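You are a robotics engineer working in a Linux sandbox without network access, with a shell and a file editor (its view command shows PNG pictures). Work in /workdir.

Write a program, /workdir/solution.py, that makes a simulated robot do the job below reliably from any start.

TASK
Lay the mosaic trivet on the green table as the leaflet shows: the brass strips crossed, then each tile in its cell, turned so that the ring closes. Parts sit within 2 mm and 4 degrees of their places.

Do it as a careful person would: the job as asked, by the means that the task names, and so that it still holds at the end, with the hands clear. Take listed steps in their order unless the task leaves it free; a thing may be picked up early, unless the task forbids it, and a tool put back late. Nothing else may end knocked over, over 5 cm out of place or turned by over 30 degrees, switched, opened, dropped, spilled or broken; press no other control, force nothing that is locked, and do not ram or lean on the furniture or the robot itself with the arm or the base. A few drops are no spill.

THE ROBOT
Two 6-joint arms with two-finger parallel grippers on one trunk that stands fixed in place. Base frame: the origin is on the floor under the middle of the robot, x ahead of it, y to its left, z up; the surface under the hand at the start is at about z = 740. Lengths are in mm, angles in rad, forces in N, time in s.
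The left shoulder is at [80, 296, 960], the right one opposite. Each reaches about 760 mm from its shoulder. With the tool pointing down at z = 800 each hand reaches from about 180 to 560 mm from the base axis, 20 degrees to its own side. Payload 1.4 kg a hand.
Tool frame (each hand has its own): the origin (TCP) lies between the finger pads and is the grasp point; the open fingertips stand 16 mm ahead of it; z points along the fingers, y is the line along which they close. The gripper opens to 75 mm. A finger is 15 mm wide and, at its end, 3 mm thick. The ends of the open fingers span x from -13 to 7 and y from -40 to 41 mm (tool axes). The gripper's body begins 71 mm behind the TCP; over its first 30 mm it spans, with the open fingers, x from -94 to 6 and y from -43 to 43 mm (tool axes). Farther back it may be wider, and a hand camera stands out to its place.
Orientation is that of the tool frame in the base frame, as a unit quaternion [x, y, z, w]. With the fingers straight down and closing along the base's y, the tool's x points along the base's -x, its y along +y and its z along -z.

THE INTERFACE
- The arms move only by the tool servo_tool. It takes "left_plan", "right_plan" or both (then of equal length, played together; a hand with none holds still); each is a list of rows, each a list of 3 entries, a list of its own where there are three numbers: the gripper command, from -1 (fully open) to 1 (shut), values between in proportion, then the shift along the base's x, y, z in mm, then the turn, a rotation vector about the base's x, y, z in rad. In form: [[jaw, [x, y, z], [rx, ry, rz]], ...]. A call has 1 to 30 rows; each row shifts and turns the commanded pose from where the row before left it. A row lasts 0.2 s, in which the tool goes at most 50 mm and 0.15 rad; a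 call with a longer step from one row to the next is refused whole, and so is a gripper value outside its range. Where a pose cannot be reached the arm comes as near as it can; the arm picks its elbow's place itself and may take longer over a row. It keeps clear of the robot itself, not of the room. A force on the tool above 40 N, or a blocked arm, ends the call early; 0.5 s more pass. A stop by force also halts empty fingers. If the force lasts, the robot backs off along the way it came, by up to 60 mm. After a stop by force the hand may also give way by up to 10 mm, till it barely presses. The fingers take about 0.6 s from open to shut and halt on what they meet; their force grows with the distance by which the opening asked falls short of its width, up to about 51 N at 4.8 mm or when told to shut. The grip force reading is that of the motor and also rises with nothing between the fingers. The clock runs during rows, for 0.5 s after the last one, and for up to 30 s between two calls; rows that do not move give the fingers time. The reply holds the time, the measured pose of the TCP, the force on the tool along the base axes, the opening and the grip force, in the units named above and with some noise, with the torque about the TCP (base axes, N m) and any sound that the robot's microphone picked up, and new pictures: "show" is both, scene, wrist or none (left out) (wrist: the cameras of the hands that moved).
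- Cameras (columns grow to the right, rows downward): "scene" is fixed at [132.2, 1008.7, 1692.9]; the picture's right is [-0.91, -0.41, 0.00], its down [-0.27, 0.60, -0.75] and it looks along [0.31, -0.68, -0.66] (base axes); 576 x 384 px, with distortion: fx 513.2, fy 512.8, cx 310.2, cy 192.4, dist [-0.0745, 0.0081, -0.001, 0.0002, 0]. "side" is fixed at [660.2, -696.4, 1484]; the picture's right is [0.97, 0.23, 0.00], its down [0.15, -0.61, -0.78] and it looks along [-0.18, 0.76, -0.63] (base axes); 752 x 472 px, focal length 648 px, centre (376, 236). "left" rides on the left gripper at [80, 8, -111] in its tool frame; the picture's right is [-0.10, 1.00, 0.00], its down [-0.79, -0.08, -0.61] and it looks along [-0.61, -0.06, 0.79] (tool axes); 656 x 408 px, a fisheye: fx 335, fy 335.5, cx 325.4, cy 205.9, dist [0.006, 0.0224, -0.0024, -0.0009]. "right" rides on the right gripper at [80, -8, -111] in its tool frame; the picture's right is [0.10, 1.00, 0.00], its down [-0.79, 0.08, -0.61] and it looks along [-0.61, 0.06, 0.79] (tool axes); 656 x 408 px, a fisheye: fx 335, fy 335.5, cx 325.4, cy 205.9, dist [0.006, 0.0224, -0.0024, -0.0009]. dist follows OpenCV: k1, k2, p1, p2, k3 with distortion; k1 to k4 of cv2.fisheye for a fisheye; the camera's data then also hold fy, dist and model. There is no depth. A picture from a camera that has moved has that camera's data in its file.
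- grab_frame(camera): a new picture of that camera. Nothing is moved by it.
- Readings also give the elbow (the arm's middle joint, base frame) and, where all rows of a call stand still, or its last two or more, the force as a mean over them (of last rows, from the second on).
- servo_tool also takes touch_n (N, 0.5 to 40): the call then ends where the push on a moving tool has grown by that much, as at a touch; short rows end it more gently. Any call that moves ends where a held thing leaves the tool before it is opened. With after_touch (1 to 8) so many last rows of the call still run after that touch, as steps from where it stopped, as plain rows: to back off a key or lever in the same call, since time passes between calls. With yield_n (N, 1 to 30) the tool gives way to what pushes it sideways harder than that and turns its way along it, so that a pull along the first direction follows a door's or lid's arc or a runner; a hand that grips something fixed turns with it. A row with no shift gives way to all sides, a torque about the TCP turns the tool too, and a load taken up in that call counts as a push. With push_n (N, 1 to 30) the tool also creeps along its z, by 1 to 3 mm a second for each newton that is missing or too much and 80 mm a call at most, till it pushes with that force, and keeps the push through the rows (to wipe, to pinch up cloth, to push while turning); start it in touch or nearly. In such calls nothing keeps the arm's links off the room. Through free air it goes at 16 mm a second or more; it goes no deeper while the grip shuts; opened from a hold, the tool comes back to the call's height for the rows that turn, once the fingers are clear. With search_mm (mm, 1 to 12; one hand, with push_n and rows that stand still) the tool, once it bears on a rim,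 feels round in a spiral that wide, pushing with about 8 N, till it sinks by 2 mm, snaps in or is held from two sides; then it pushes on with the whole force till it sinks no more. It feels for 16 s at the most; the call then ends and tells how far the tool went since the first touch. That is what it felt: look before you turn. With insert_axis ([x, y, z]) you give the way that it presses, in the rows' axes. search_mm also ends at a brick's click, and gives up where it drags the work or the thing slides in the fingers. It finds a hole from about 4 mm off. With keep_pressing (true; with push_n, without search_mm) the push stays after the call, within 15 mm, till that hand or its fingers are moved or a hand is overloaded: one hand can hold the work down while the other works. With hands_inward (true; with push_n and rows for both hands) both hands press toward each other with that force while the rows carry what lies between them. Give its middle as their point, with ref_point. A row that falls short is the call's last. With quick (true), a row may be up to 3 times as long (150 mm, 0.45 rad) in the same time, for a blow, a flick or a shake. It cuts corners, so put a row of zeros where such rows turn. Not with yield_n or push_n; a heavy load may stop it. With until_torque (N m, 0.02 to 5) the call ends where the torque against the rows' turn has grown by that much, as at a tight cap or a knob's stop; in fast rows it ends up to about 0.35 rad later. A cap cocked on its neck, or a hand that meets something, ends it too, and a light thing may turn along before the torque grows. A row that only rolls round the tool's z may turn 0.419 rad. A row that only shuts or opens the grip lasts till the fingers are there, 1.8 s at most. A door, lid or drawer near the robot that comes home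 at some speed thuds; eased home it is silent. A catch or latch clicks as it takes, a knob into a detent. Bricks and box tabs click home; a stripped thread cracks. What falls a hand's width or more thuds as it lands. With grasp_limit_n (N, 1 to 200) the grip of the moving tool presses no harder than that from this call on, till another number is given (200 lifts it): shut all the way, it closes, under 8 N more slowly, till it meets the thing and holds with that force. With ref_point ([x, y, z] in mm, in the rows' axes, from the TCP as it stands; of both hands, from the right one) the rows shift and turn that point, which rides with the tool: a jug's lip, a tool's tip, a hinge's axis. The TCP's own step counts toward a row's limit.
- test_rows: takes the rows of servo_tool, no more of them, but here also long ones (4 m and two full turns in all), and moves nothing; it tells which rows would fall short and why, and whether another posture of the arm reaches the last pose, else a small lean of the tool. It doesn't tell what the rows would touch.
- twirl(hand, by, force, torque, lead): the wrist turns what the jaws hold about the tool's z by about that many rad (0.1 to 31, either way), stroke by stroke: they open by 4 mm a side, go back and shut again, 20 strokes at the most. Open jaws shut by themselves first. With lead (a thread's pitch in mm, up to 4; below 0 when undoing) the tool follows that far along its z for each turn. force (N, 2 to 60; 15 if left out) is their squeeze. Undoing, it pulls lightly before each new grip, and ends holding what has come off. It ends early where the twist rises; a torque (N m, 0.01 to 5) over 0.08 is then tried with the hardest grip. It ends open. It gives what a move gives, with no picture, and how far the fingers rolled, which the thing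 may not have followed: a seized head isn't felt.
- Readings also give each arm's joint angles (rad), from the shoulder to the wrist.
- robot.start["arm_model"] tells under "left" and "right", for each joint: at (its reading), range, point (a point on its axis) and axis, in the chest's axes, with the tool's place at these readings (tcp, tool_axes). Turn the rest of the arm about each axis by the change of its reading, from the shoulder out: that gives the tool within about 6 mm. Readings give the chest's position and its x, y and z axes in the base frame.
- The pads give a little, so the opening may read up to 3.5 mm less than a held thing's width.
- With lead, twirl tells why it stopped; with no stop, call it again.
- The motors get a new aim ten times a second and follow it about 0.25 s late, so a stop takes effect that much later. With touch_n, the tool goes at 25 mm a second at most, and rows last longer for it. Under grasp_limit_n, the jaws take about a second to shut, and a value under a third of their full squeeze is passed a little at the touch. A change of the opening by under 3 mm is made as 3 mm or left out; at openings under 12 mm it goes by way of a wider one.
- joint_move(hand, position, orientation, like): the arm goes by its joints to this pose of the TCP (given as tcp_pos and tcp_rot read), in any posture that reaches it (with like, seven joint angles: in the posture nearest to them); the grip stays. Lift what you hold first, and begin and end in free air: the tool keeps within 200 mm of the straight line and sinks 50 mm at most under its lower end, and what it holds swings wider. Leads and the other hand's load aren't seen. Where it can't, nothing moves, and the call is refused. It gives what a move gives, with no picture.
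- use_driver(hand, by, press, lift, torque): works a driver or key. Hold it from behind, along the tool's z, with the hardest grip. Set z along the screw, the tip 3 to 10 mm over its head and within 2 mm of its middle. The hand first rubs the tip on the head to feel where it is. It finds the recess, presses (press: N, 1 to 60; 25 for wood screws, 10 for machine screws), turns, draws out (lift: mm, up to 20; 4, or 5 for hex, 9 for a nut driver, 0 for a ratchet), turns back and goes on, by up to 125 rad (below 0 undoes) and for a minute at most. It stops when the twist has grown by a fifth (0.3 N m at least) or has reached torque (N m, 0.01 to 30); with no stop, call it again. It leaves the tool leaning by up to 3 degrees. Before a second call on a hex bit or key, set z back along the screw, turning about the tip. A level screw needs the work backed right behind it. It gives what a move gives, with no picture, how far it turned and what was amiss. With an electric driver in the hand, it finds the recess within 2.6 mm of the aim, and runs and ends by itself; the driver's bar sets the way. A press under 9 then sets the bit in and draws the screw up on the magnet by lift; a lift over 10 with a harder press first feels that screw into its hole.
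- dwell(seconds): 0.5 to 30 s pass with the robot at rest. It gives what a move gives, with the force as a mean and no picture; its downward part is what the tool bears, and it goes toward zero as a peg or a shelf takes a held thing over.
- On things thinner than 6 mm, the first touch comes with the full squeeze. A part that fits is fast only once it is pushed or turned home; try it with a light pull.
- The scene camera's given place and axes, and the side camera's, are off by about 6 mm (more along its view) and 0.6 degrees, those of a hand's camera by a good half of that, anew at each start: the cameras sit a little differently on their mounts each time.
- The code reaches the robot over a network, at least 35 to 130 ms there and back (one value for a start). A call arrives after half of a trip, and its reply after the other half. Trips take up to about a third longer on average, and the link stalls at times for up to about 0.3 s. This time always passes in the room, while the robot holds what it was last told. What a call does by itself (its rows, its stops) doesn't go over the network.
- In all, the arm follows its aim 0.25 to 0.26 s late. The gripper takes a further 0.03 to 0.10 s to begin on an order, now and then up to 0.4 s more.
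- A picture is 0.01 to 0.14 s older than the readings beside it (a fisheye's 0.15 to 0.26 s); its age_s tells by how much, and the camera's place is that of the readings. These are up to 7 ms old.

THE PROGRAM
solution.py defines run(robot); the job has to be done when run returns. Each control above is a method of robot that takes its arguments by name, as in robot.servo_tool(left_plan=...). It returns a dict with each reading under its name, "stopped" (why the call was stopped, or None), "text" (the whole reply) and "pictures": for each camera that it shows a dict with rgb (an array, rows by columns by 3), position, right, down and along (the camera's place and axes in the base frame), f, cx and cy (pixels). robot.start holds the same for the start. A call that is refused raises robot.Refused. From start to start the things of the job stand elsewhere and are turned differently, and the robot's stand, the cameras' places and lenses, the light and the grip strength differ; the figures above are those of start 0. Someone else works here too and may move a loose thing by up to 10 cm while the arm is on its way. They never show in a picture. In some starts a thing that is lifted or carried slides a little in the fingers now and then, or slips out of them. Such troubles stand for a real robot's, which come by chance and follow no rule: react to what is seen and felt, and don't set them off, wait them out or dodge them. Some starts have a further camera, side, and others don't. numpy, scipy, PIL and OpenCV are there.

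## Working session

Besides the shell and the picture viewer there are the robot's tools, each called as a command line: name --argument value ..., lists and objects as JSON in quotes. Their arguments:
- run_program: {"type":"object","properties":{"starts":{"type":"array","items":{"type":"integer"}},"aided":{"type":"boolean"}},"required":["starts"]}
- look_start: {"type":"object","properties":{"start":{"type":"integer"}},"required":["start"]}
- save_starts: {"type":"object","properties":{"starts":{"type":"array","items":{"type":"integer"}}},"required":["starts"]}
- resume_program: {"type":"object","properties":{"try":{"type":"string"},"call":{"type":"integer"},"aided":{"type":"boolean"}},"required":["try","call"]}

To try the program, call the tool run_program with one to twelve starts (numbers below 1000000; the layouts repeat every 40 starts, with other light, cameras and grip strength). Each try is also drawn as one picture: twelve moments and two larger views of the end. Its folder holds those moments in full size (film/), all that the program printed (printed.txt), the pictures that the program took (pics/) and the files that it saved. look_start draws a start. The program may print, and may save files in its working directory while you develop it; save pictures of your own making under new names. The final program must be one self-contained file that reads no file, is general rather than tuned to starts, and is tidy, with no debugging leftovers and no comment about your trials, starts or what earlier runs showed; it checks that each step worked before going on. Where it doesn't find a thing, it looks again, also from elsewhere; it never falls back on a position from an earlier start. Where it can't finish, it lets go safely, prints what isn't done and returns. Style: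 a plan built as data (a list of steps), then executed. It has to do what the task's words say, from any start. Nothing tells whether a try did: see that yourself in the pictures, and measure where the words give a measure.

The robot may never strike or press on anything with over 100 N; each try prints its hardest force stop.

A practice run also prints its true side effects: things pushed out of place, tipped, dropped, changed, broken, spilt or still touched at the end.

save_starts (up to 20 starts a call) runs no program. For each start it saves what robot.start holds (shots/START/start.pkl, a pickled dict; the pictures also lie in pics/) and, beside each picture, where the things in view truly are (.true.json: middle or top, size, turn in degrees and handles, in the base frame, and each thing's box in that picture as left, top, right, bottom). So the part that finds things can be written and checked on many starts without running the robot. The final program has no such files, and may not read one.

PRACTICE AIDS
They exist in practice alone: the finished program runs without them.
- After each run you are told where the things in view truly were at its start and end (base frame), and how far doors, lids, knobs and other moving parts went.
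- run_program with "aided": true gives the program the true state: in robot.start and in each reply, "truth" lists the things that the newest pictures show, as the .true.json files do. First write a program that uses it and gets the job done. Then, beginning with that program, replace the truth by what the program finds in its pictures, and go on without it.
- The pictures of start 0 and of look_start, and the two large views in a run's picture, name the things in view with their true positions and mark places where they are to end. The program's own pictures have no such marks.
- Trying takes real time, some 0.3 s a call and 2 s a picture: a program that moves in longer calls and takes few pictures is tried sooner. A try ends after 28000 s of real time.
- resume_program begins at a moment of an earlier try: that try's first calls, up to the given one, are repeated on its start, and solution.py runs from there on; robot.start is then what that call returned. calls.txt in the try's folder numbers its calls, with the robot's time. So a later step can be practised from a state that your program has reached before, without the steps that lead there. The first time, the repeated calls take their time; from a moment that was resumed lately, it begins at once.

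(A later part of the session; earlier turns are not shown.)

```bash
cd /workdir; cat src/p5_planner.py
```

```text
# ---------------------------------------------------------------------------- choosing grasps

LEANS = (-15, 0, 10, 20, 28, 35, 41, 46, 50, 53)
HOVER = 40.0
LEVEL = 0.045
ARM_BEAM = pose((0, 0, 795)), np.array([192.0, 500.0, 50.0])

# A pinch lies so far back from the part's middle, with the jaws so wide, and may be askew by
# some degrees, which reaches farther. Only an exact pinch tells how the part sits in the fingers.
Pinch = namedtuple("Pinch", "back width askew exact cost")
TILE_PINCHES = (Pinch(0, 64, 0, True, 0), Pinch(12, 64, 0, True, 1),
                *(Pinch(19 - abs(askew) / 2, 75, askew, False, 2 + abs(askew) / 8) for askew in (0, -12, 12, -24, 24)))
STANDING_PINCHES = (Pinch(14, 26, 0, True, 0), Pinch(50, 26, 0, True, 1.5),
                    *(Pinch(back, 15, askew, False, 2 + abs(askew) / 10)
                      for back in (14, 50) for askew in (-15, 15, -30, 30)))
FLAT_PINCHES = (Pinch(0, 30, 0, True, 0), Pinch(50, 30, 0, False, 2),
                *(Pinch(0, 36, askew, False, 5) for askew in (-25, 25)))

# The tool's pose in the part's axes is twist @ hold before the fingers close, and hold after.
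Grasp = namedtuple("Grasp", "arm hold twist width exact")
Move = namedtuple("Move", "cost grasp goal")


class Trouble(Exception):
    """A step didn't go as meant."""


def hand_points(width):
    """Points on the outside of the fingers, the gripper's body, the camera and the wrist."""
    finger = np.array([(6.3, 2.6, 16), (-5.3, 2.6, 16), (6.3, 5, 2), (-18, 2, 2), (6.3, 7.5, -11),
                       (-30, 2, -11), (6.4, 16, -31), (6.4, 24, -51), (-55, 2, -40)]) + (0, width / 2, 0)
    body = [(6, 43, -71), (-45, 43, -71), (-94, 43, -71), (-94, 14, -71), (45, 25, -100), (92, 22, -104),
            (35, 40, -167)]
    one = np.vstack([finger, body])
    return np.vstack([one, one * (1, -1, 1)])


def part_points(part):
    return np.array(list(product(np.linspace(-1, 1, 5), (-1, 1), (-1, 1)))) * part.half


def box_gaps(box, points):
    return (np.abs(apply(inverse(box[0]), points)) - box[1]).max(1)


def extent(part, direction):
    """The part's size along a direction given in its own axes."""
    return 2 * np.abs(direction[:3]) @ part.half


def grasp_pose(height, back, lean):
    """The tool with the lowest corner of its fingertips at this height."""
    middle = height + 5.8 * abs(np.sin(np.radians(lean)))
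    return hand_pose((-back, 0, middle), 0, lean) @ pose((-0.5, 0, -FINGERTIP[2]))


def lean_of(tool):
    return np.degrees(np.arccos(-tool[2, 2]))


def grasps(part, arms, table):
    """All ways to take hold of the part as it lies, each as a move that goes nowhere yet."""
    if isinstance(part, Tile):
        pinches, quarters, axis, height = TILE_PINCHES, range(4), UP, 0.0
    elif part.flat:
        pinches, quarters, axis, height = FLAT_PINCHES, (0, 2), UP, -STRIP_HALF[1]
    else:
        pinches, quarters, axis, height = STANDING_PINCHES, (0, 2), AHEAD, -2.0
        # The holder has ribs under a strip's ends.
        on_holder = part.pose[2, 3] > table + 9 and abs(part.pose[2, 0]) < LEVEL
        pinches = [pinch for pinch in pinches if pinch.back < 30 or not on_holder]
    for arm, pinch, quarter, lean in product(arms, pinches, quarters, LEANS):
        side = uppermost(part.pose) @ spin(quarter * np.pi / 2)
        # A leaning finger has to stay between the strips that cross the one it holds.
        back = pinch.back - (0.4 * max(lean - 15, 0) if pinch is STANDING_PINCHES[0] else 0)
        twist = side @ spin(np.radians(pinch.askew), axis) @ inverse(side)
        yield Move(pinch.cost + ((lean - 15) / 20) ** 2,
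                   Grasp(arm, side @ grasp_pose(height, back, lean), twist, pinch.width, pinch.exact), None)


def cheapest(moves):
    return sorted((move for move in moves if move.cost < np.inf), key=lambda move: move.cost)


def best_of_each_arm(moves):
    return list({move.grasp.arm: move for move in moves[::-1]}.values())


class Planner:
    """Chooses arms, grasps and paths by what the arms can reach and what is in the way."""

    def __init__(self, world):
        self.world = world
        self.troubled = []

    @staticmethod
    def strain(arm, tool):
        """A cost that rises near the ends of the joints' ranges and is endless out of reach."""
        if tool[2, 2] > -0.3:
            return np.inf
        joints, miss = arm.solve(tool)
        if miss > 1:
            return np.inf
        room = np.minimum(joints - arm.limits[0], arm.limits[1] - joints)
        margins = np.where(np.arange(6) == ELBOW, 0.5, 0.2)
        return (7 * np.sum(np.maximum(1 - room / margins, 0) ** 2)
                + 0.6 * (joints[4] - np.pi / 2) ** 2 + 0.05 * joints[5] ** 2)

    def crowding(self, tool, width, boxes):
        """A cost that rises as the hand, leaning a little more than meant, comes near anything."""
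        local = hand_points(width)
        points = apply(tool @ pose(FINGERTIP) @ spin(0.05, LEFT) @ pose(-FINGERTIP), local)
        flat, tall = self.world.clutter.gaps(points, self.world.table)
        for box in boxes:
            flat = np.minimum(flat, box_gaps(box, points))
        tall = np.minimum(tall, box_gaps(ARM_BEAM, points))
        behind = FINGERTIP[2] - local[:, 2]
        flat = np.where(behind > 0, np.minimum(flat, points[:, 2] - self.world.table), flat)
        margins = 3 + 0.14 * behind
        return ((np.where(behind > 40, 12, 2) * np.clip(1 - flat / margins, 0, 3) ** 2).max()
                + 6 * np.clip(1 - tall / (margins + 12), 0, 3).max() ** 2)

    def cost(self, arm, tool, width, boxes):
        """What it costs to bring the hand down to this pose."""
        strain = self.strain(arm, tool)
        if strain < np.inf:
            strain = max(strain, self.strain(arm, pose(UP * HOVER) @ tool))
        if strain == np.inf:
            return strain
        again = sum(other is arm and np.linalg.norm(step_between(where, tool) / np.repeat([80, 0.5], 3)) < 1
                    for other, where in self.troubled)
        return strain + self.crowding(tool, width, boxes) + 3 * again

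    def picking(self, part, moves, where):
        """The moves with the cost added of picking the part up there, cheapest first."""
        boxes = self.world.boxes(part)
        return cheapest(Move(cost + self.cost(grasp.arm, where @ grasp.twist @ grasp.hold, grasp.width, boxes),
                             grasp, goal) for cost, grasp, goal in moves)

    def placing(self, part, moves, goals, weight=1):
        """The moves taken on to each of their arm's goals, cheapest first."""
        boxes = self.world.boxes(part)
        return cheapest(Move(cost + weight * self.cost(grasp.arm, goal @ grasp.hold,
                                                       extent(part, grasp.hold[:, 1]), boxes), grasp, goal)
                        for cost, grasp, _ in moves for goal in goals[grasp.arm])

    def seating(self, part, moves, goals):
        """The same where the part has to fit, so that the camera needs to see it from above."""
        return self.placing(part, [move._replace(cost=move.cost + max(lean_of(part.pose @ move.grasp.hold) - 30, 0) ** 2 / 45)
                                   for move in moves], goals, 2)

    def route(self, part, goals):
        """The next move toward the goals that each arm has, and whether it gets there or only to a better grasp."""
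        ways = list(grasps(part, self.world.arms.values(), self.world.table))
        exact = [move for move in ways if move.grasp.exact]
        picks = self.picking(part, exact, part.pose)
        level = np.abs(part.pose[2, :3]).max() > 0.9995 or isinstance(part, Tile)
        direct = self.seating(part, picks, goals)[:1] if level else []
        if direct and direct[0].cost < 6:
            return direct[0], True
        if not picks or picks[0].cost > 3:
            picks = cheapest(picks + self.picking(part, [move for move in ways if not move.grasp.exact], part.pose))
        spots = dict.fromkeys(goals, self.free_spots(part))
        finishes = best_of_each_arm(self.seating(part, exact, goals))
        staged = []
        for first in best_of_each_arm(picks):
            for stop in self.placing(part, [first], spots)[:12]:
                staged += [stop._replace(cost=stop.cost + second.cost + 2)
                           for second in self.picking(part, finishes, stop.goal)]
        best = min(direct + staged, key=lambda move: move.cost, default=None)
        if best is None:
            raise Trouble(f"the {part.name} is out of reach")
        return best, any(best is move for move in direct)

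    def room(self, part, where, boxes):
        """How far the part, lying there, would be from anything else."""
        clutter, points = self.world.clutter, apply(where, part_points(part))
        return min([clutter.to_covered[clutter.grid.index(points)].min()]
                   + [(np.abs(apply(inverse(other), points)) - half)[:, :2].max(1).min() for other, half in boxes])

    def free_spots(self, part):
        """Poses for the part on bare table within easy reach."""
        world, spots = self.world, []
        boxes, lying = world.boxes(part), inverse(uppermost(part.pose))
        for x, y, yaw in product(range(270, 420, 35), range(-240, 241, 60), range(0, 360, 30)):
            where = pose((x, y, world.table + extent(part, lying[2]) / 2)) @ spin(np.radians(yaw)) @ lying
            detour = np.hypot(x - 330, y - np.clip(part.pose[1, 3], -120, 120))
            spots.append((min(self.room(part, where, boxes), 45) - 0.03 * detour, where))
        return [where for _, where in sorted(spots, key=lambda spot: -spot[0])[:72]]

    def resting_place(self, arm):
        """Where the arm can set down what it holds."""
        part, hold = arm.held, inverse(arm.grip)
        part.pose = hand_pose((300, 0, 0), 0, 20) @ arm.grip
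        part.pose[:3, 3] = arm.tool[:3, 3]
        moves = self.placing(part, [Move(0, Grasp(arm, hold, np.eye(4), 0, False), None)],
                             {arm: self.free_spots(part)})
        if not moves:
            raise Trouble(f"there is no room to set the {part.name} down")
        return moves[0].goal

    def viewpoints(self, place, headings, best_lean):
        """Arms and poses from which a place is seen along the headings (degrees, cost), best first and unlike."""
        boxes, looks = self.world.boxes(), []
        for arm, (yaw, extra), lean, distance in product(self.world.arms.values(), headings,
                                                         (-15, 0, 15, 30, 42), (185, 240)):
            sight = apply(arm.mount, distance * np.array([0, -np.sin(0.3), np.cos(0.3)]))
            tool = hand_pose(place, yaw, lean) @ pose(-sight)
            strain = self.strain(arm, tool)
            if strain < np.inf and not hidden_by([ARM_BEAM], (tool @ arm.mount)[:3, 3], (place - 30 * AHEAD)[None])[0]:
                looks.append((strain + self.crowding(tool, OPEN, boxes) + extra + ((lean - best_lean) / 25) ** 2
                              + (distance - 185) / 40 + np.linalg.norm((tool - arm.tool)[:3, 3]) / 300, yaw, arm, tool))
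        looks.sort(key=lambda look: look[0])
        while looks and looks[0][0] < 15:
            _, yaw, arm, tool = looks[0]
            yield arm, tool
            looks = [look for look in looks if np.cos(np.radians(look[1] - yaw)) < 0.85]

    def views_of(self, part):
        """Viewpoints for a part: a strip from its side, a tile from above."""
        if isinstance(part, Tile):
            return self.viewpoints(part.pose[:3, 3], [(yaw, 0) for yaw in range(-120, 121, 40)], 5)
        along = np.degrees(heading(part.pose))
        return self.viewpoints(part.pose[:3, 3], [(along + side * (90 + off), (off / 30) ** 2)
                                                  for side in (-1, 1) for off in (0, -25, 25, -45, 45)],
                               0 if part.flat else 28)

    def path(self, arm, goal):
        """Joint angles along a way to the goal that stays low, but clear of everything."""
        world, start = self.world, arm.tool_at(arm.joints)
        end = arm.solve(goal)[0]
        count = int(max(np.linalg.norm(goal[:3, 3] - start[:3, 3]) / 45, np.abs(end - arm.joints).max() / 0.25)) + 1
        if count == 1:
            return [end]
        local = hand_points(arm.width)
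        if arm.held:
            local = np.vstack([local, apply(arm.grip, part_points(arm.held))])
        stations = []
        for share in np.linspace(0, 1, count + 1):
            seed = arm.joints + share * (end - arm.joints)
            tool = pose(start[:3, 3] + share * (goal - start)[:3, 3], arm.tool_at(seed)[:3, :3])
            points = apply(tool, local)
            near_tall = world.clutter.to_tall[world.clutter.grid.index(points)] < 25
            floor = world.table + np.where(near_tall, Clutter.tall + 20, 48)
            stations.append((seed, tool, max((floor - points[:, 2]).max(), 0)))
        lifts = ndimage.maximum_filter1d([lift for _, _, lift in stations], 3)
        return [arm.solve(pose(UP * lift) @ tool, seed)[0] for (seed, tool, _), lift in zip(stations, lifts)] + [end]
```

```bash
cd /workdir; cat src/p3_arm.py; cat src/p4_world.py
```

```text
# ---------------------------------------------------------------------------- arms

HANDS = ("left", "right")
TURNING_JOINTS = [0, 1, 3, 4, 5, 6]
ELBOW = 2
DOWN = pose(axes=np.diag([-1.0, 1.0, -1.0]))
FINGERTIP = np.array([6.3, 0.0, 16.0])
OPEN = 75.0


def hand_pose(place, yaw, lean):
    """The tool at a place, heading along yaw with its fingers leaning forward (degrees)."""
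    return pose(place) @ spin(np.radians(yaw)) @ spin(np.radians(lean), (0, -1, 0)) @ DOWN


class Arm:
    """An arm's geometry, its calibration and its last readings."""

    def __init__(self, start, hand):
        self.hand = hand
        self.side = 1 if hand == "left" else -1
        model = start["arm_model"][hand]
        chest = pose(start["chest position"], squared_up(np.transpose(start["chest axes"])))
        self.rest = np.array(model["at"])[TURNING_JOINTS]
        self.limits = np.array(model["range"])[TURNING_JOINTS].T
        self.limits[0, ELBOW] = 0.4
        self.pivots = apply(chest, np.array(model["point"])[TURNING_JOINTS])
        self.axes = unit(np.array(model["axis"])[TURNING_JOINTS] @ chest[:3, :3].T)
        self.rest_tool = chest @ pose(model["tcp"], squared_up(np.transpose(model["tool_axes"])))
        self.errors = np.zeros(9)
        self.correction = np.eye(4)
        self.read(start)
        self.aim = self.joints
        self.sag = np.zeros(6)
        self.settlings = 0
        self.adrift = False
        self.jaw = -1.0
        picture = start["pictures"][hand]
        axes = squared_up(np.transpose([picture["right"], picture["down"], picture["along"]]))
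        self.mount = inverse(self.reading) @ pose(picture["position"], axes)
        self.held = None
        self.grip = None

    def read(self, reply):
        self.joints = np.array(reply[f"{self.hand}_joint angles"])[TURNING_JOINTS]
        self.reading = pose(reply[f"{self.hand}_tcp_pos"],
                            Rotation.from_quat(reply[f"{self.hand}_tcp_rot"]).as_matrix())
        self.width = reply[f"{self.hand}_width"]
        # The tool's place is read more finely than the joints are.
        tool, jacobian = self.forward(self.joints)
        weighted = jacobian.T / np.repeat([0.12, 0.0007], 3) ** 2
        self.joints += np.linalg.solve(weighted @ jacobian + np.eye(6) / 0.0006 ** 2,
                                       weighted @ world_step(tool, self.reading))

    def forward(self, joints):
        """The tool's pose at these joint angles, and how each joint shifts and turns it."""
        link = np.eye(4)
        pivots, axes = np.empty((2, 6, 3))
        for index, angle in enumerate(joints - self.rest):
            pivots[index], axes[index] = apply(link, self.pivots[index]), link[:3, :3] @ self.axes[index]
            swing = turn(self.axes[index] * angle)
            link = link @ pose(self.pivots[index] - swing @ self.pivots[index], swing)
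        tool = link @ self.rest_tool
        return tool, np.vstack([np.cross(axes, tool[:3, 3] - pivots).T, axes.T])

    def calibrated(self, joints):
        """The same for joints that read so, given the errors of their zeros and of the arm's foot."""
        tool, jacobian = self.forward(joints + self.errors[:6])
        return pose(self.errors[6:]) @ tool, jacobian

    def tool_at(self, joints):
        return self.calibrated(joints)[0]

    @property
    def tool(self):
        return self.correction @ self.tool_at(self.joints)

    def solve(self, target, seed=None):
        """Joint readings that put the tool at the target, and by how much they miss it."""
        if seed is None:
            offset = target[:3, 3] - 167 * target[:3, 2] - self.pivots[0]
            seed = np.array([self.axes[0, 2] * np.arctan2(offset[1], offset[0]), 0.7, 1.5, 0.7, 1.57, 0.0])
        joints, scale = np.clip(seed, *self.limits), np.array([1, 1, 1, 200, 200, 200.0])
        for _ in range(30):
            tool, jacobian = self.calibrated(joints)
            error, jacobian = world_step(tool, target) * scale, jacobian * scale[:, None]
            free = np.ones(6, bool)
            for _ in range(2):
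                usable = jacobian * free
                step = np.linalg.solve(usable.T @ usable + 30 * np.eye(6), usable.T @ error)
                free &= np.where(step < 0, joints > self.limits[0], joints < self.limits[1])
            moved = np.clip(joints + step * min(1, 0.5 / (np.abs(step).max() + 1e-9)), *self.limits)
            joints, change = moved, np.abs(moved - joints).max()
            if change < 1e-4:
                break
        return joints, np.linalg.norm(error)

    def joints_for(self, target):
        return self.solve(inverse(self.correction) @ target, self.joints)[0]

    def rows_through(self, aims, stride):
        """Rows that take the command through these joint angles, at most stride mm at a time."""
        rows = []
        for aim in aims:
            step = world_step(self.forward(self.aim)[0], self.forward(aim)[0])
            count = int(max(np.linalg.norm(step[:3]) / stride, np.linalg.norm(step[3:]) / 0.14)) + 1
            rows += [[self.jaw, (step[:3] / count).tolist(), (step[3:] / count).tolist()]] * count
            self.aim = aim
        return rows

    def view(self, picture, joints):
        view = View(picture, self.tool_at(joints) @ self.mount)
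        view.mask_hand(self.mount, self.width)
        return view

    def find_mount(self, pictures):
        """Correct the camera's place on the hand by where the fingers show in its pictures."""
        fits = [fit(View(picture, self.mount), Fingers(self.width), np.eye(4), spread(3.5, 0.3, 0.3))
                for picture in pictures]
        step = np.median([step_between(np.eye(4), seen.pose) for seen in fits], 0)
        self.mount = inverse(stepped(np.eye(4), step)) @ self.mount

# ---------------------------------------------------------------------------- finding things

ZERO_SPREAD = np.array([0.015, 0.03, 0.04, 0.06, 0.025, 0.045])
PLAY_SPREAD = np.array([0.005, 0.003, 0.004, 0.004, 0.005, 0.007])


class Grid:
    """A lattice over the table, for pictures redrawn as if seen from straight above."""

    def __init__(self, step, low=(130, -620), high=(880, 560)):
        self.step, self.low = step, np.array(low, float)
        self.places = np.stack(np.meshgrid(*(np.arange(a, b, step) for a, b in zip(low, high)),
                                           indexing="ij"), 2)

    def points(self, height):
        return np.dstack([self.places, np.full(self.places.shape[:2], height)])

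    def index(self, points):
        cells = np.round((points[..., :2] - self.low) / self.step).astype(int)
        return tuple(np.clip(cells[..., axis], 0, self.places.shape[axis] - 1) for axis in range(2))

    def stencil(self, radius, angle):
        """Coordinates, in axes turned by the angle, of the lattice points round a centre."""
        span = np.arange(-round(radius / self.step), round(radius / self.step) + 1) * self.step
        x, y = np.meshgrid(span, span, indexing="ij")
        return x * np.cos(angle) + y * np.sin(angle), y * np.cos(angle) - x * np.sin(angle)

    def peaks(self, scores, angles, least, apart):
        """Local maxima over place and angle as (score, x, y, angle), best first."""
        best = np.max(scores, 0)
        tops = (best > least) & (best == ndimage.maximum_filter(best, round(2 * apart / self.step) + 1))
        return sorted(((best[i, j], *self.places[i, j], angles[np.argmax([s[i, j] for s in scores])])
                       for i, j in np.argwhere(tops)), reverse=True)


def correlate(image, kernel):
    return cv2.filter2D(image, -1, kernel.astype(np.float32), borderType=cv2.BORDER_CONSTANT)


def frame_candidates(view, table):
    """Places where the picture shows a dark square ring of the frame's size."""
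    grid, angles = Grid(4), np.radians(np.arange(-45, 45, 5))
    pixels = view.project(grid.points(table + CORK_HEIGHT + WALL_HEIGHT - 2))
    clear = sample(view.clear, pixels)
    dark = sample((view.rgb.max(2) < 0.55 * TABLE_COLOUR[1]).astype(np.float32), pixels) * clear
    dark = cv2.GaussianBlur(dark, (0, 0), 0.8)
    scores = []
    for angle in angles:
        radius = np.max(np.abs(grid.stencil(148, angle)), 0)
        ring, beside = np.abs(radius - 84) < 5, np.abs(np.abs(radius - 84) - 17) < 4
        scores.append(correlate(dark, ring / ring.sum() - beside / beside.sum()))
    return grid.peaks(scores, angles, 0.25, 40)[:2]


def quarter_toward(square, other):
    """The whole quarter turns that bring a square's heading nearest to another's."""
    return spin(np.pi / 2 * round((heading(other) - heading(square)) / (np.pi / 2)))


def handle_evidence(view, frame):
    """How much each of the frame's four sides seems to carry the ring handle."""
    around = np.linspace(-2, 2, 16)
    circle = np.c_[np.cos(around), np.sin(around), np.zeros(16)]
    evidence = []
    for quarter in range(4):
        middle = frame @ spin(quarter * np.pi / 2) @ pose((HANDLE_MIDDLE, 0, WALL_HEIGHT - 2))
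        pixels = view.project(apply(middle, [circle * (HANDLE_RADIUS + more) for more in (-4, 12)]))
        ring, outside = sample(view.look("dark"), pixels)
        clear = sample(view.clear, pixels).min(0) > 0.99
        evidence.append((np.tanh(ring - outside) * clear).sum())
    return np.array(evidence)


def tile_candidates(view, table, grid, patterns=PATTERNS):
    """Places where a tile's pattern shows, as (score, pattern, pose)."""
    pixels = view.project(grid.points(table + 2 * TILE_HALF[2]))
    clear = sample(view.clear, pixels)
    light = np.minimum(sample(cv2.GaussianBlur(view.rgb.min(2), (0, 0), 0.8), pixels), 220) * clear
    scores, angles = {pattern: [] for pattern in patterns}, {pattern: [] for pattern in patterns}
    for angle in np.radians(np.arange(0, 90, 15)):
        x, y = grid.stencil(35, angle)
        inside = np.maximum(np.abs(x), np.abs(y)) < 24
        mean, square, seen = (correlate(image, inside / inside.sum()) for image in (light, light ** 2, clear))
        scale = (seen > 0.9) / np.sqrt((np.maximum(square - mean ** 2, 0) + 150) * inside.sum())
        for pattern in patterns:
            white = cv2.GaussianBlur(np.kron(stones(pattern), np.ones((4, 4))), (0, 0), 1.5)
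            kernel = ndimage.map_coordinates(white, 25.5 - 4 * np.array([x, y]) / STONE, order=1, mode="nearest")
            kernel = (kernel - kernel[inside].mean()) * inside
            for quarter in range(1 if pattern == "centre" else 4):
                scores[pattern].append(correlate(light, np.rot90(kernel, quarter) / np.linalg.norm(kernel)) * scale)
                angles[pattern].append(angle + quarter * np.pi / 2)
    found = [(score, pattern, pose((x, y, table + TILE_HALF[2])) @ spin(angle)) for pattern in patterns
             for score, x, y, angle in grid.peaks(scores[pattern], angles[pattern], 0.66, 14)]
    return sorted(found, key=lambda candidate: -candidate[0])


def tile_colour(view, pattern, where):
    """The tile with this pattern whose colour is nearest to what shows there, and how far off that is."""
    plain = ndimage.binary_erosion(~stones(pattern), border_value=pattern == "centre")
    points = np.array([((6 - row) * STONE, (6 - column) * STONE, TILE_HALF[2])
                       for row, column in np.argwhere(plain)])
    seen = np.median(sample(view.rgb, view.project(apply(where, points))[None])[0], 0)
    distances = {}
    for name, (its_pattern, _, colour) in TILES.items():
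        if its_pattern == pattern:
            # Light scales a colour, and sheen adds white to it.
            mix = np.c_[colour, np.full(3, 100.0)]
            amounts = np.linalg.solve(mix.T @ mix + np.diag([600, 400]), mix.T @ seen + (600, 0))
            distances[name] = np.sqrt(np.sum((mix @ amounts - seen) ** 2) + 600 * (amounts[0] - 1) ** 2
                                      + 400 * min(amounts[1], 0) ** 2 * 9)
    name = min(distances, key=distances.get)
    return name, distances[name]


def strip_candidates(views, table, grid):
    """Places where the pictures show a brass line of a strip's length, as (score, pose)."""
    points = grid.points(table + 9)
    total, weight = np.zeros((2, *points.shape[:2]), np.float32)
    for view in views:
        pixels, way = view.project(points), view.eye[:3, 3] - points
        share = sample(view.clear, pixels) * (200 * way[..., 2] / (way ** 2).sum(2)) ** 4
        total += share * np.clip(sample(view.look("brass"), pixels) - 0.6, 0, 1.5)
        weight += share
    brass = total / (weight + 1e-4)
    angles = np.radians(np.arange(-90, 90, 3))
    scores = []
    for angle in angles:
        x, y = grid.stencil(96, angle)
        line = np.clip(4 - np.abs(y), 0, 2) * (np.abs(x) < 82)
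        ends = (np.abs(y) < 4) * (np.abs(np.abs(x) - 90) < 4)
        flanks = [(np.abs(side * y - 13) < 3) * (np.abs(x) < 82) for side in (-1, 1)]
        middle = correlate(brass, line / line.sum() - 0.1 * ends / ends.sum())
        scores.append(middle - np.maximum(*(correlate(brass, flank / flank.sum()) for flank in flanks)))
    found = []
    for score, x, y, angle in grid.peaks(scores, angles, 0.2, 10):
        where = pose((x, y, table + 9)) @ spin(angle)
        line = apply(where, np.outer(np.linspace(-80, 80, 17), (1, 0, 0)))
        shared = [(np.abs(apply(inverse(other), line)[:, :2]) < (88, 9)).all(1).sum() for _, other in found]
        if max(shared, default=0) < 6:
            found.append((score, where))
    return found


def strip_fit(view, seed, table, boxes, flat):
    """The best fit near the seed of a strip that lies flat or stands on edge, on the table or on something."""
    way, lying = seed[:3, 3] - view.eye[:3, 3], spin(flat * np.pi / 2, AHEAD)
    best = Fit(seed, None, 0.0, 0.0)
    for height, slope in ((1.5, 2), (14, 5), (23.5, 2)) if flat else ((5, 2), (13, 2), (13, 6)):
        where = pose(seed[:3, 3] + way / way[2] * (table + height - seed[2, 3])) @ spin(heading(seed)) @ lying
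        doubt = np.diag(np.r_[12, 5, 2.5, np.radians([2, slope, 2.5])] ** 2)
        seen = fit(view, Strip(where), where, in_axes(doubt, lying[:3, :3]), boxes)
        best = max(best, seen, key=lambda other: other.support)
        if not 0.25 < best.support < 0.9 and height > 10:
            break
    return best


def telling(view, seed):
    """How well a picture shows a strip, and whether it lies flat or stands."""
    line = apply(seed, np.outer(np.linspace(-80, 80, 17), AHEAD))
    eye = apply(inverse(seed), view.eye[:3, 3])
    aside, above = np.abs(unit(eye[1:]))
    return sample(view.clear, view.project(line)[None]).mean() ** 2 * (0.4 + abs(above - aside)) / (eye @ eye)


def notch_evidence(view, where):
    """Above zero if the strip's notches show toward its z, below zero if they show opposite."""
    face = np.sign(apply(inverse(where), view.eye[:3, 3])[1]) * STRIP_HALF[1]
    along = np.arange(-54, 54, 0.5)
    strengths = []
    for side in (1, -1):
        points = np.stack(np.broadcast_arrays(along, face, side * np.array([[2.0], [3.0], [4.0]])), 2)
        colours = sample(view.rgb, view.project(apply(where, points))).mean(0)
        odd = np.linalg.norm(colours - ndimage.median_filter(colours, (41, 1), mode="nearest"), axis=1)
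        both = np.sqrt(np.prod(ndimage.uniform_filter1d(odd, 6).reshape(2, -1), 0))
        strengths.append(both[np.abs(along[:len(both)] + PITCH / 2) < 3].max() + 4)
    return np.log(strengths[0] / strengths[1])


class Clutter:
    """Whatever else is on the table. Dark patches count as flat, all others as tall."""
    flat, tall = 12.0, 100.0

    def __init__(self):
        self.grid = Grid(6)
        self.bare = np.zeros(self.grid.places.shape[:2], bool)
        self.darkness = np.zeros(self.bare.shape)
        self.to_covered = self.to_tall = self.to_edge = np.full(self.bare.shape, np.inf)

    def note(self, view, table):
        soft = cv2.GaussianBlur(view.rgb, (0, 0), 1.2)
        red, green, blue = np.moveaxis(soft, 2, 0)
        rough = np.linalg.norm(cv2.morphologyEx(np.log(soft + 30), cv2.MORPH_GRADIENT, np.ones((3, 3))), axis=2)
        bare = ((green > red) & (green < 1.4 * red) & (green > blue) & (green < 1.5 * blue)
                & (green > 50) & (rough < 0.075) & (view.clear > 0))
        labels, _ = ndimage.label(ndimage.binary_opening(bare, iterations=3))
        bare = (labels > 0) & (np.bincount(labels.ravel()) > 1500)[labels]
        dark = (soft.max(2) < 115) & (np.ptp(soft, axis=2) < 0.4 * soft.max(2)) & (red < 1.2 * blue)
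        layers = np.dstack([bare, view.clear * (dark - 0.4)]).astype(np.float32)
        bare, darkness = np.moveaxis(sample(layers, view.project(self.grid.points(table))), 2, 0)
        self.bare |= bare > 0.99
        self.darkness += darkness

    def redraw(self, known):
        """Leave out the known things (pose, half size) and work out the distances to the rest."""
        for where, half in known:
            local = apply(inverse(where), self.grid.points(where[2, 3]))
            self.bare |= (np.abs(local) < half + 7).all(2)
        labels, _ = ndimage.label(self.bare)
        top = np.argwhere(labels == np.argmax(np.bincount(labels[self.bare])))
        beyond = cv2.fillConvexPoly(np.ones(labels.shape, np.uint8), cv2.convexHull(top[:, ::-1].astype(np.int32)), 0)
        covered = ndimage.binary_opening(~self.bare, iterations=2)
        tall = ndimage.binary_opening(covered & (self.darkness <= 0), iterations=2)
        tall &= self.grid.places[..., 0] > 210
        self.to_covered, self.to_tall, self.to_edge = (
            self.grid.step * (ndimage.distance_transform_edt(~area) - ndimage.distance_transform_edt(area))
            for area in (covered, tall, beyond > 0))

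    def gaps(self, points, table):
        """How far each point is from the flat things and from the tall ones."""
        cells, heights = self.grid.index(points), points[..., 2] - table
        return (np.maximum(self.to_covered[cells], heights - self.flat),
                np.maximum(self.to_tall[cells] - 10, heights - self.tall))


class World:
    """What is known of the table, the frame and the parts, and the arms' calibration."""

    def __init__(self, start):
        self.arms = {hand: Arm(start, hand) for hand in HANDS}
        self.table = 740.0
        self.frame = Frame()
        self.tiles = {colour: Tile(colour) for colour in TILES}
        self.strips = []
        self.clutter = Clutter()
        self.covariance = self.first_covariance()

    def first_covariance(self):
        """Doubt about each arm's errors and the frame's pose. Mid-table, a tool's place reads nearly true."""
        blocks = []
        for arm in self.arms.values():
            jacobian = arm.calibrated(arm.solve(hand_pose((450, 260 * arm.side, 860), 0, 0))[0])[1]
            causes = np.diag(np.r_[ZERO_SPREAD, 7, 7, 6])
            causes[6:, :6] = -jacobian[:3] * ZERO_SPREAD
            blocks.append(causes @ causes.T)
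        return block_diag(*blocks, spread(40, 0.1, 10, height=2))

    def loose_parts(self):
        held = [arm.held for arm in self.arms.values()]
        return [part for part in [*self.tiles.values(), *self.strips]
                if part.pose is not None and part not in self.frame.parts and part not in held]

    def boxes(self, without=None):
        """Everything known that can hide something else or be in its way."""
        return ([(self.frame.pose @ where, half) for where, half in self.frame.boxes()]
                + [(part.pose, part.half) for part in self.loose_parts() if part is not without])

    def redraw_clutter(self):
        handle = self.frame.pose @ pose((HANDLE_MIDDLE - 10, 0, 0))
        self.clutter.redraw([(self.frame.pose, np.full(3, WALL_OUTER)), (handle, np.array([30, 20, 20]))]
                            + self.boxes())

    def frame_sensitivity(self, arm, joints):
        """How the frame's apparent pose depends on the filter's state, and its scatter from joint play."""
        tool, jacobian = arm.calibrated(joints)
        lever, axes = self.frame.pose[:3, 3] - tool[:3, 3], self.frame.pose[:3, :3]
        by_joints = -np.vstack([axes.T @ (jacobian[:3] + np.cross(jacobian[3:].T, lever).T),
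                                axes.T @ jacobian[3:]])
        by_arm = np.c_[by_joints, np.vstack([-axes.T, np.zeros((3, 3))])]
        sensitivity = np.hstack([by_arm * (hand == arm.hand) for hand in HANDS] + [np.eye(6)])
        return sensitivity, by_joints * PLAY_SPREAD ** 2 @ by_joints.T + spread(0.5, 0.1, 0.1)

    def calibrate(self, arm, joints, view, seen):
        """Take in a fit of the frame: refine the joint offsets and the frame's pose, and place the camera."""
        sensitivity, scatter = self.frame_sensitivity(arm, joints)
        expected = sensitivity @ self.covariance @ sensitivity.T + scatter
        weight = seen.information @ np.linalg.inv(expected @ seen.information + np.eye(6))
        gain = self.covariance @ sensitivity.T @ weight
        surprise = step_between(self.frame.pose, seen.pose)
        dbg("    frame sup %.2f vis %.2f chi %.1f" % (seen.support, seen.visible, surprise @ weight @ surprise))  #D
        if surprise @ weight @ surprise > 25:
            return False
        change = gain @ surprise
        self.covariance = self.covariance - gain @ sensitivity @ self.covariance
        self.covariance = (self.covariance + self.covariance.T) / 2
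        for index, hand in enumerate(HANDS):
            self.arms[hand].errors = self.arms[hand].errors + change[9 * index:9 * index + 9]
        apparent = stepped(self.frame.pose, expected @ weight @ surprise)
        self.frame.pose = stepped(self.frame.pose, change[18:])
        self.table = self.frame.pose[2, 3] - CORK_HEIGHT
        view.eye = self.frame.pose @ inverse(apparent) @ view.eye
        return True

    def sight_frame(self, arm, joints, view, boxes=(), doubt=0.0, least=(0.55, 0.12)):
        """Fit the frame where it is expected and calibrate on it. Tells whether it was there."""
        sensitivity, scatter = self.frame_sensitivity(arm, joints)
        expected = sensitivity @ self.covariance @ sensitivity.T + 2 * scatter + doubt
        seen = fit(view, self.frame, self.frame.pose, expected, boxes)
        show(view, self.frame, seen, boxes, "frame")  #D
        if seen.support < least[0] or seen.visible < least[1]:
            return False
        self.covariance[18:, 18:] += doubt
        return self.calibrate(arm, joints, view, seen)

    def frame_fits(self, shots):
        """Each arm's best fit of the frame, wherever that is, in its pictures (arm, joints, view)."""
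        body, fits = Frame(), []
        for shot in shots:
            view = shot[2]
            for _, x, y, angle in frame_candidates(view, self.table)[:2]:
                where = pose((x, y, self.table + CORK_HEIGHT)) @ spin(angle)
                seen = fit(view, body, where, spread(7, 4, 3, 14))
                distance = np.linalg.norm((view.eye - seen.pose)[:3, 3])
                if seen.support > 0.65 and seen.visible > 0.25:
                    fits.append((seen.support ** 3 * seen.visible ** 0.3 / distance ** 0.5, seen, shot))
                    break
        best = {}
        for _, seen, shot in sorted(fits, key=lambda entry: -entry[0]):
            best.setdefault(shot[0], (inverse(shot[2].eye) @ seen.pose, seen, shot))
        return list(best.values())

    def find_frame(self, shots):
        """Find the frame and its handle, and calibrate the arms on it. Tells whether it was found."""
        fits = self.frame_fits(shots)
        if not fits:
            return False
        first, known = fits[0][1].pose, self.frame.pose is not None
        first = first @ quarter_toward(first, self.frame.pose if known else first)
        self.frame.pose = pose((*first[:2, 3], self.table + CORK_HEIGHT)) @ spin(heading(first))
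        for _ in range(1 if known else 2):
            fresh = self.first_covariance()
            self.covariance = block_diag(self.covariance[:18, :18], fresh[18:, 18:]) if known else fresh
            for local, seen, (arm, joints, view) in fits:
                view.eye = arm.tool_at(joints) @ arm.mount
                quarter = quarter_toward(view.eye @ local, self.frame.pose)
                self.calibrate(arm, joints, view, Fit(
                    view.eye @ local @ quarter, in_axes(seen.information, quarter[:3, :3]), 1, 1))
        placed = {}
        for arm, joints, view in sorted(shots, key=lambda shot: np.linalg.norm((shot[2].eye - first)[:3, 3])):
            view.eye = arm.tool_at(joints) @ arm.mount
            if self.sight_frame(arm, joints, view, least=(0.7, 0.25)):
                placed[view] = inverse(self.frame.pose) @ view.eye
        for arm, joints, view in shots:
            view.eye = self.frame.pose @ placed[view] if view in placed else arm.tool_at(joints) @ arm.mount
        evidence = sum((handle_evidence(view, self.frame.pose) for view in placed), np.zeros(4))
        quarter = spin(np.argmax(evidence) * np.pi / 2)
        self.frame.pose = self.frame.pose @ quarter
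        axes = block_diag(np.eye(18), quarter[:3, :3], quarter[:3, :3])
        self.covariance = axes.T @ self.covariance @ axes
        dbg("frame", len(placed), self.frame.pose[:3, 3], np.degrees(heading(self.frame.pose)), evidence)  #D
        return evidence.max() > 5

    def find_tiles(self, views, height):
        """Look all over the pictures for the tiles whose place isn't known, lying so high over the table."""
        wanted, best = {colour: tile for colour, tile in self.tiles.items() if tile.pose is None}, {}
        patterns = {tile.pattern for tile in wanted.values()}
        doubt = spread(3, 6, 5, 5) if height else spread(2.5, 1, 5, 3)
        for view in views if wanted else ():
            eye, taken = view.eye[:3, 3], []
            grid = Grid(2.5, eye[:2] - 260, eye[:2] + 340)
            for _, pattern, where in tile_candidates(view, self.table + height, grid, patterns)[:14]:
                colour, mismatch = tile_colour(view, pattern, where)
                if colour not in wanted or mismatch > 35 or any(
                        np.linalg.norm(other - where[:3, 3]) < 40 for other in taken):
                    continue
                seen = fit(view, wanted[colour], where, doubt, self.boxes())
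                merit = seen.support * seen.visible / np.sqrt(np.linalg.norm(seen.pose[:3, 3] - eye))
                if seen.support > 0.58 and merit > best.get(colour, (0, None))[0]:
                    best[colour] = merit, seen.pose
                if seen.support > 0.58:
                    taken.append(seen.pose[:3, 3])
        for colour, (_, where) in best.items():
            wanted[colour].pose = where

    def find_strips(self, views):
        """Look for the strips that aren't seated yet."""
        found = []
        for score, seed in strip_candidates(views, self.table, Grid(2, (150, -600), (820, 500)))[:14]:
            line = apply(seed, np.outer(np.linspace(-85, 85, 18), AHEAD))
            cells = self.clutter.grid.index(line)
            seated = any(np.abs(apply(inverse(self.frame.pose @ part.seat), line)[:, 1]).max() < 14
                         for part in self.frame.parts if isinstance(part, Strip))
            if seated or np.median(self.clutter.to_edge[cells]) < 20:
                continue
            shown = sorted(views, key=lambda view: -telling(view, seed))[:2]
            ways = [[strip_fit(view, seed, self.table, self.boxes(), flat) for view in shown] for flat in (False, True)]
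            seen = max(max(ways, key=lambda fits: sum(seen.support for seen in fits)),
                       key=lambda seen: seen.support * seen.visible ** 0.3)
            merit = score * seen.support ** 3 * (0.3 + np.mean(self.clutter.to_tall[cells] > 6))
            dbg("  strip?", "%.2f %.2f %.2f" % (merit, score, seen.support), seen.pose[:3, 3], [[round(100 * f.support) for f in w] for w in ways])  #D
            if seen.support > 0.7 and merit > 0.15:
                found.append((merit, seen.pose))
        missing = 4 - sum(isinstance(part, Strip) for part in self.frame.parts)
        self.strips = [Strip(where) for _, where in sorted(found, key=lambda pair: -pair[0])[:missing]]

    def find_parts(self, views):
        """Find every part that isn't seated, and map the rest of what is on the table."""
        self.strips = []
        for tile in self.tiles.values():
            if tile not in self.frame.parts:
                tile.pose = None
        for height in (0, CORK_HEIGHT, CORK_HEIGHT + WALL_HEIGHT):
            self.find_tiles(views, height)
        self.clutter = Clutter()
        for view in views:
            self.clutter.note(view, self.table)
        self.redraw_clutter()
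        self.find_strips(views)
```

run_program --starts '[7,15,13,26]'

```text
start 7: the program ran to its end; ended at 1396 s after 546 calls; force stops 0; side effects: none; picture: runs/022_start7/film.png
truly, at the start (base frame, mm): brass strip middle [503.0, -210.0, 745.0], turned -175.0 degrees; brass strip middle [498.0, -419.0, 745.0], turned -3.0 degrees; brass strip middle [457.0, -334.0, 753.0], turned -1.0 degrees; brass strip middle [456.0, -370.0, 753.0], turned -1.0 degrees; blue mosaic tile middle [717.0, -267.0, 746.0], turned 1.0 degrees; orange mosaic tile middle [631.0, 96.0, 746.0], turned 42.0 degrees; green mosaic tile middle [479.0, 180.0, 746.0], turned -23.0 degrees; red mosaic tile middle [631.0, -287.0, 746.0], turned 5.0 degrees; black mosaic tile middle [353.0, -71.0, 746.0], turned 48.0 degrees; teal mosaic tile middle [711.0, -33.0, 746.0], turned -87.0 degrees; yellow mosaic tile middle [709.0, -190.0, 746.0], turned -173.0 degrees; purple mosaic tile middle [391.0, 78.0, 746.0], turned -150.0 degrees; brown mosaic tile middle [507.0, 79.0, 746.0], turned 102.0 degrees; strip holder middle [457.0, -316.0, 747.0], turned -91.0 degrees; trivet frame middle [554.0, -90.0, 751.0], turned -90.0 degrees; amber carafe middle [470.0, -480.0, 774.0], turned -90.0 degrees
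truly, at the end (base frame, mm): brass strip middle [557.0, -90.0, 757.0], turned -90.0 degrees; brass strip middle [503.0, -90.0, 757.0], turned 90.0 degrees; brass strip middle [530.0, -63.0, 757.0], turned 0.0 degrees; brass strip middle [530.0, -117.0, 757.0], turned 0.0 degrees; blue mosaic tile middle [584.0, -36.0, 758.0], turned -91.0 degrees; orange mosaic tile middle [584.0, -91.0, 758.0], turned -90.0 degrees; green mosaic tile middle [583.0, -145.0, 758.0], turned -90.0 degrees; red mosaic tile middle [530.0, -36.0, 758.0], turned -90.0 degrees; black mosaic tile middle [530.0, -90.0, 758.0], turned 0.0 degrees; teal mosaic tile middle [530.0, -145.0, 758.0], turned -90.0 degrees; yellow mosaic tile middle [475.0, -37.0, 758.0], turned -90.0 degrees; purple mosaic tile middle [476.0, -90.0, 758.0], turned -90.0 degrees; brown mosaic tile middle [476.0, -145.0, 758.0], turned -90.0 degrees; strip holder middle [457.0, -317.0, 747.0], turned -91.0 degrees; amber carafe middle [470.0, -480.0, 774.0], turned -90.0 degrees; grounds glass middle [565.0, -480.0, 774.0], turned -90.0 degrees
orange tile: the orange tile isn't in its seat
315 STOPPED stopped in row 5 (left hand): the held thing left the tool; the commanded pose is now the measured one
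brown tile: stopped in row 5 (left hand): the held thing left the tool; the commanded pose is now the measured one
359 STOPPED stopped in row 7 (right hand): the held thing left the tool; the commanded pose is now the measured one
brown tile: stopped in row 7 (right hand): the held thing left the tool; the commanded pose is now the measured one
green tile: the green tile isn't where it was
The trivet is laid.
calls 547 pictures 167 cpu 236

start 15: the program ran to its end; ended at 1337 s after 473 calls; force stops 0; side effects: none; picture: runs/022_start15/film.png
truly, at the start (base frame, mm): brass strip middle [523.0, -222.0, 753.0], turned 12.0 degrees; brass strip middle [349.0, -49.0, 745.0], turned 135.0 degrees; brass strip middle [538.0, -292.0, 753.0], turned 12.0 degrees; brass strip middle [546.0, -327.0, 753.0], turned 12.0 degrees; blue mosaic tile middle [684.0, -241.0, 746.0], turned 148.0 degrees; orange mosaic tile middle [761.0, 191.0, 746.0], turned -76.0 degrees; green mosaic tile middle [413.0, 172.0, 746.0], turned 3.0 degrees; red mosaic tile middle [559.0, -403.0, 746.0], turned -72.0 degrees; black mosaic tile middle [371.0, 94.0, 746.0], turned 76.0 degrees; teal mosaic tile middle [671.0, 200.0, 746.0], turned 62.0 degrees; yellow mosaic tile middle [678.0, -403.0, 746.0], turned -164.0 degrees; purple mosaic tile middle [680.0, 43.0, 746.0], turned 11.0 degrees; brown mosaic tile middle [531.0, 46.0, 746.0], turned 162.0 degrees; amber carafe middle [470.0, -480.0, 774.0], turned -90.0 degrees; walnut ring middle [510.0, -604.0, 745.0], turned -86.0 degrees; grounds glass middle [565.0, -480.0, 774.0], turned -90.0 degrees
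truly, at the end (base frame, mm): brass strip middle [557.0, -90.0, 757.0], turned 90.0 degrees; brass strip middle [504.0, -90.0, 757.0], turned 90.0 degrees; brass strip middle [530.0, -63.0, 757.0], turned 0.0 degrees; brass strip middle [531.0, -117.0, 757.0], turned 0.0 degrees; blue mosaic tile middle [584.0, -37.0, 758.0], turned -90.0 degrees; orange mosaic tile middle [761.0, 191.0, 746.0], turned -76.0 degrees; green mosaic tile middle [585.0, -144.0, 758.0], turned -90.0 degrees; red mosaic tile middle [530.0, -36.0, 758.0], turned -90.0 degrees; black mosaic tile middle [530.0, -90.0, 758.0], turned 90.0 degrees; teal mosaic tile middle [530.0, -144.0, 758.0], turned -90.0 degrees; yellow mosaic tile middle [476.0, -35.0, 758.0], turned -90.0 degrees; purple mosaic tile middle [476.0, -91.0, 758.0], turned -90.0 degrees; brown mosaic tile middle [476.0, -145.0, 758.0], turned -90.0 degrees; amber carafe middle [470.0, -480.0, 774.0], turned -90.0 degrees; strip holder middle [537.0, -272.0, 747.0], turned -78.0 degrees; grounds glass middle [565.0, -480.0, 774.0], turned -90.0 degrees
red tile: the red tile wasn't found
orange tile: the orange tile wasn't found
orange tile: the orange tile is out of reach
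orange tile: the orange tile is out of reach
orange tile: the orange tile wasn't found
orange tile: the orange tile is out of reach
green tile: the green tile isn't where it was
Not done: orange tile
calls 474 pictures 187 cpu 328

start 13: the program ran to its end; ended at 1309 s after 519 calls; force stops 0; side effects: none; picture: runs/022_start13/film.png
truly, at the start (base frame, mm): brass strip middle [587.0, -433.0, 745.0], turned 178.0 degrees; brass strip middle [580.0, -402.0, 745.0], turned 1.0 degrees; brass strip middle [455.0, -333.0, 753.0], turned 0.0 degrees; brass strip middle [455.0, -369.0, 753.0], turned 0.0 degrees; blue mosaic tile middle [667.0, -264.0, 746.0], turned -2.0 degrees; orange mosaic tile middle [610.0, 61.0, 746.0], turned -163.0 degrees; green mosaic tile middle [301.0, 70.0, 746.0], turned -172.0 degrees; red mosaic tile middle [639.0, -347.0, 746.0], turned -57.0 degrees; black mosaic tile middle [683.0, 193.0, 746.0], turned -46.0 degrees; teal mosaic tile middle [570.0, 192.0, 746.0], turned 164.0 degrees; yellow mosaic tile middle [666.0, -124.0, 746.0], turned 174.0 degrees; purple mosaic tile middle [378.0, 187.0, 746.0], turned -96.0 degrees; brown mosaic tile middle [398.0, 104.0, 746.0], turned 172.0 degrees; amber carafe middle [420.0, -480.0, 774.0], turned -90.0 degrees; walnut ring middle [460.0, -604.0, 745.0], turned -86.0 degrees; grounds glass middle [515.0, -480.0, 774.0], turned -90.0 degrees
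truly, at the end (base frame, mm): brass strip middle [453.0, -89.0, 757.0], turned -90.0 degrees; brass strip middle [507.0, -89.0, 757.0], turned -90.0 degrees; brass strip middle [480.0, -117.0, 757.0], turned 0.0 degrees; brass strip middle [480.0, -62.0, 757.0], turned 0.0 degrees; blue mosaic tile middle [534.0, -35.0, 758.0], turned -90.0 degrees; orange mosaic tile middle [535.0, -90.0, 758.0], turned -90.0 degrees; green mosaic tile middle [534.0, -144.0, 758.0], turned -90.0 degrees; red mosaic tile middle [480.0, -35.0, 758.0], turned -90.0 degrees; black mosaic tile middle [480.0, -89.0, 758.0], turned -90.0 degrees; teal mosaic tile middle [480.0, -144.0, 758.0], turned -90.0 degrees; yellow mosaic tile middle [425.0, -35.0, 758.0], turned -90.0 degrees; purple mosaic tile middle [426.0, -89.0, 758.0], turned -90.0 degrees; brown mosaic tile middle [425.0, -144.0, 758.0], turned -90.0 degrees; amber carafe middle [420.0, -480.0, 774.0], turned -90.0 degrees; strip holder middle [463.0, -244.0, 747.0], turned -90.0 degrees; grounds glass middle [515.0, -480.0, 774.0], turned -90.0 degrees
134 STOPPED stopped in row 14 (right hand): the held thing left the tool; the commanded pose is now the measured one
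upper strip on the left: stopped in row 14 (right hand): the held thing left the tool; the commanded pose is now the measured one
upper strip on the right: a strip wasn't found
The trivet is laid.
calls 520 pictures 137 cpu 189

start 26: the program ran to its end; ended at 1165 s after 424 calls; force stops 1, the hardest at 40 N; side effects: none; picture: runs/022_start26/film.png
truly, at the start (base frame, mm): brass strip middle [481.0, -185.0, 753.0], turned 0.0 degrees; brass strip middle [259.0, -72.0, 745.0], turned 74.0 degrees; brass strip middle [481.0, -257.0, 753.0], turned 0.0 degrees; brass strip middle [480.0, -293.0, 753.0], turned 0.0 degrees; blue mosaic tile middle [647.0, -163.0, 746.0], turned -96.0 degrees; orange mosaic tile middle [517.0, 240.0, 746.0], turned 0.0 degrees; green mosaic tile middle [410.0, 215.0, 746.0], turned 6.0 degrees; red mosaic tile middle [647.0, -297.0, 746.0], turned -28.0 degrees; black mosaic tile middle [544.0, 315.0, 746.0], turned 33.0 degrees; teal mosaic tile middle [752.0, 282.0, 746.0], turned -175.0 degrees; yellow mosaic tile middle [657.0, -56.0, 746.0], turned 154.0 degrees; purple mosaic tile middle [636.0, 172.0, 746.0], turned -160.0 degrees; brown mosaic tile middle [327.0, 145.0, 746.0], turned 110.0 degrees; amber carafe middle [420.0, -380.0, 774.0], turned -90.0 degrees; walnut ring middle [460.0, -504.0, 745.0], turned -86.0 degrees; grounds glass middle [515.0, -380.0, 774.0], turned -90.0 degrees
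truly, at the end (base frame, mm): brass strip middle [507.0, 10.0, 757.0], turned 90.0 degrees; brass strip middle [453.0, 10.0, 757.0], turned 90.0 degrees; brass strip middle [480.0, 37.0, 757.0], turned 0.0 degrees; brass strip middle [480.0, -18.0, 757.0], turned 0.0 degrees; blue mosaic tile middle [534.0, 65.0, 758.0], turned -90.0 degrees; orange mosaic tile middle [534.0, 9.0, 758.0], turned -90.0 degrees; green mosaic tile middle [534.0, -45.0, 758.0], turned -90.0 degrees; red mosaic tile middle [480.0, 64.0, 758.0], turned -90.0 degrees; black mosaic tile middle [480.0, 10.0, 758.0], turned 0.0 degrees; teal mosaic tile middle [752.0, 282.0, 746.0], turned -175.0 degrees; yellow mosaic tile middle [426.0, 65.0, 758.0], turned -90.0 degrees; purple mosaic tile middle [426.0, 10.0, 758.0], turned -90.0 degrees; brown mosaic tile middle [426.0, -45.0, 758.0], turned -90.0 degrees; amber carafe middle [420.0, -380.0, 774.0], turned -90.0 degrees; walnut ring middle [460.0, -504.0, 745.0], turned -86.0 degrees; grounds glass middle [515.0, -380.0, 774.0], turned -90.0 degrees
teal tile: the teal tile isn't between the fingers
206 STOPPED stopped in row 5 (left hand): the force on the tool passed its limit at 40 N (the readings are from after the stop); the commanded pose is now the mea
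teal tile: stopped in row 5 (left hand): the force on the tool passed its limit at 40 N (the readings are from after the stop); the commanded pose is now the measured one
210 STOPPED stopped in row 25 (left hand): the arm was blocked; the commanded pose is now the measured one
teal tile: stopped in row 25 (left hand): the arm was blocked; the commanded pose is now the measured one
226 STOPPED stopped in row 30 (left hand): the arm was blocked; the commanded pose is now the measured one
teal tile: stopped in row 30 (left hand): the arm was blocked; the commanded pose is now the measured one
229 STOPPED stopped in row 24 (left hand): the arm was blocked; the commanded pose is now the measured one
teal tile: stopped in row 24 (left hand): the arm was blocked; the commanded pose is now the measured one
Not done: teal tile
calls 425 pictures 127 cpu 203
```

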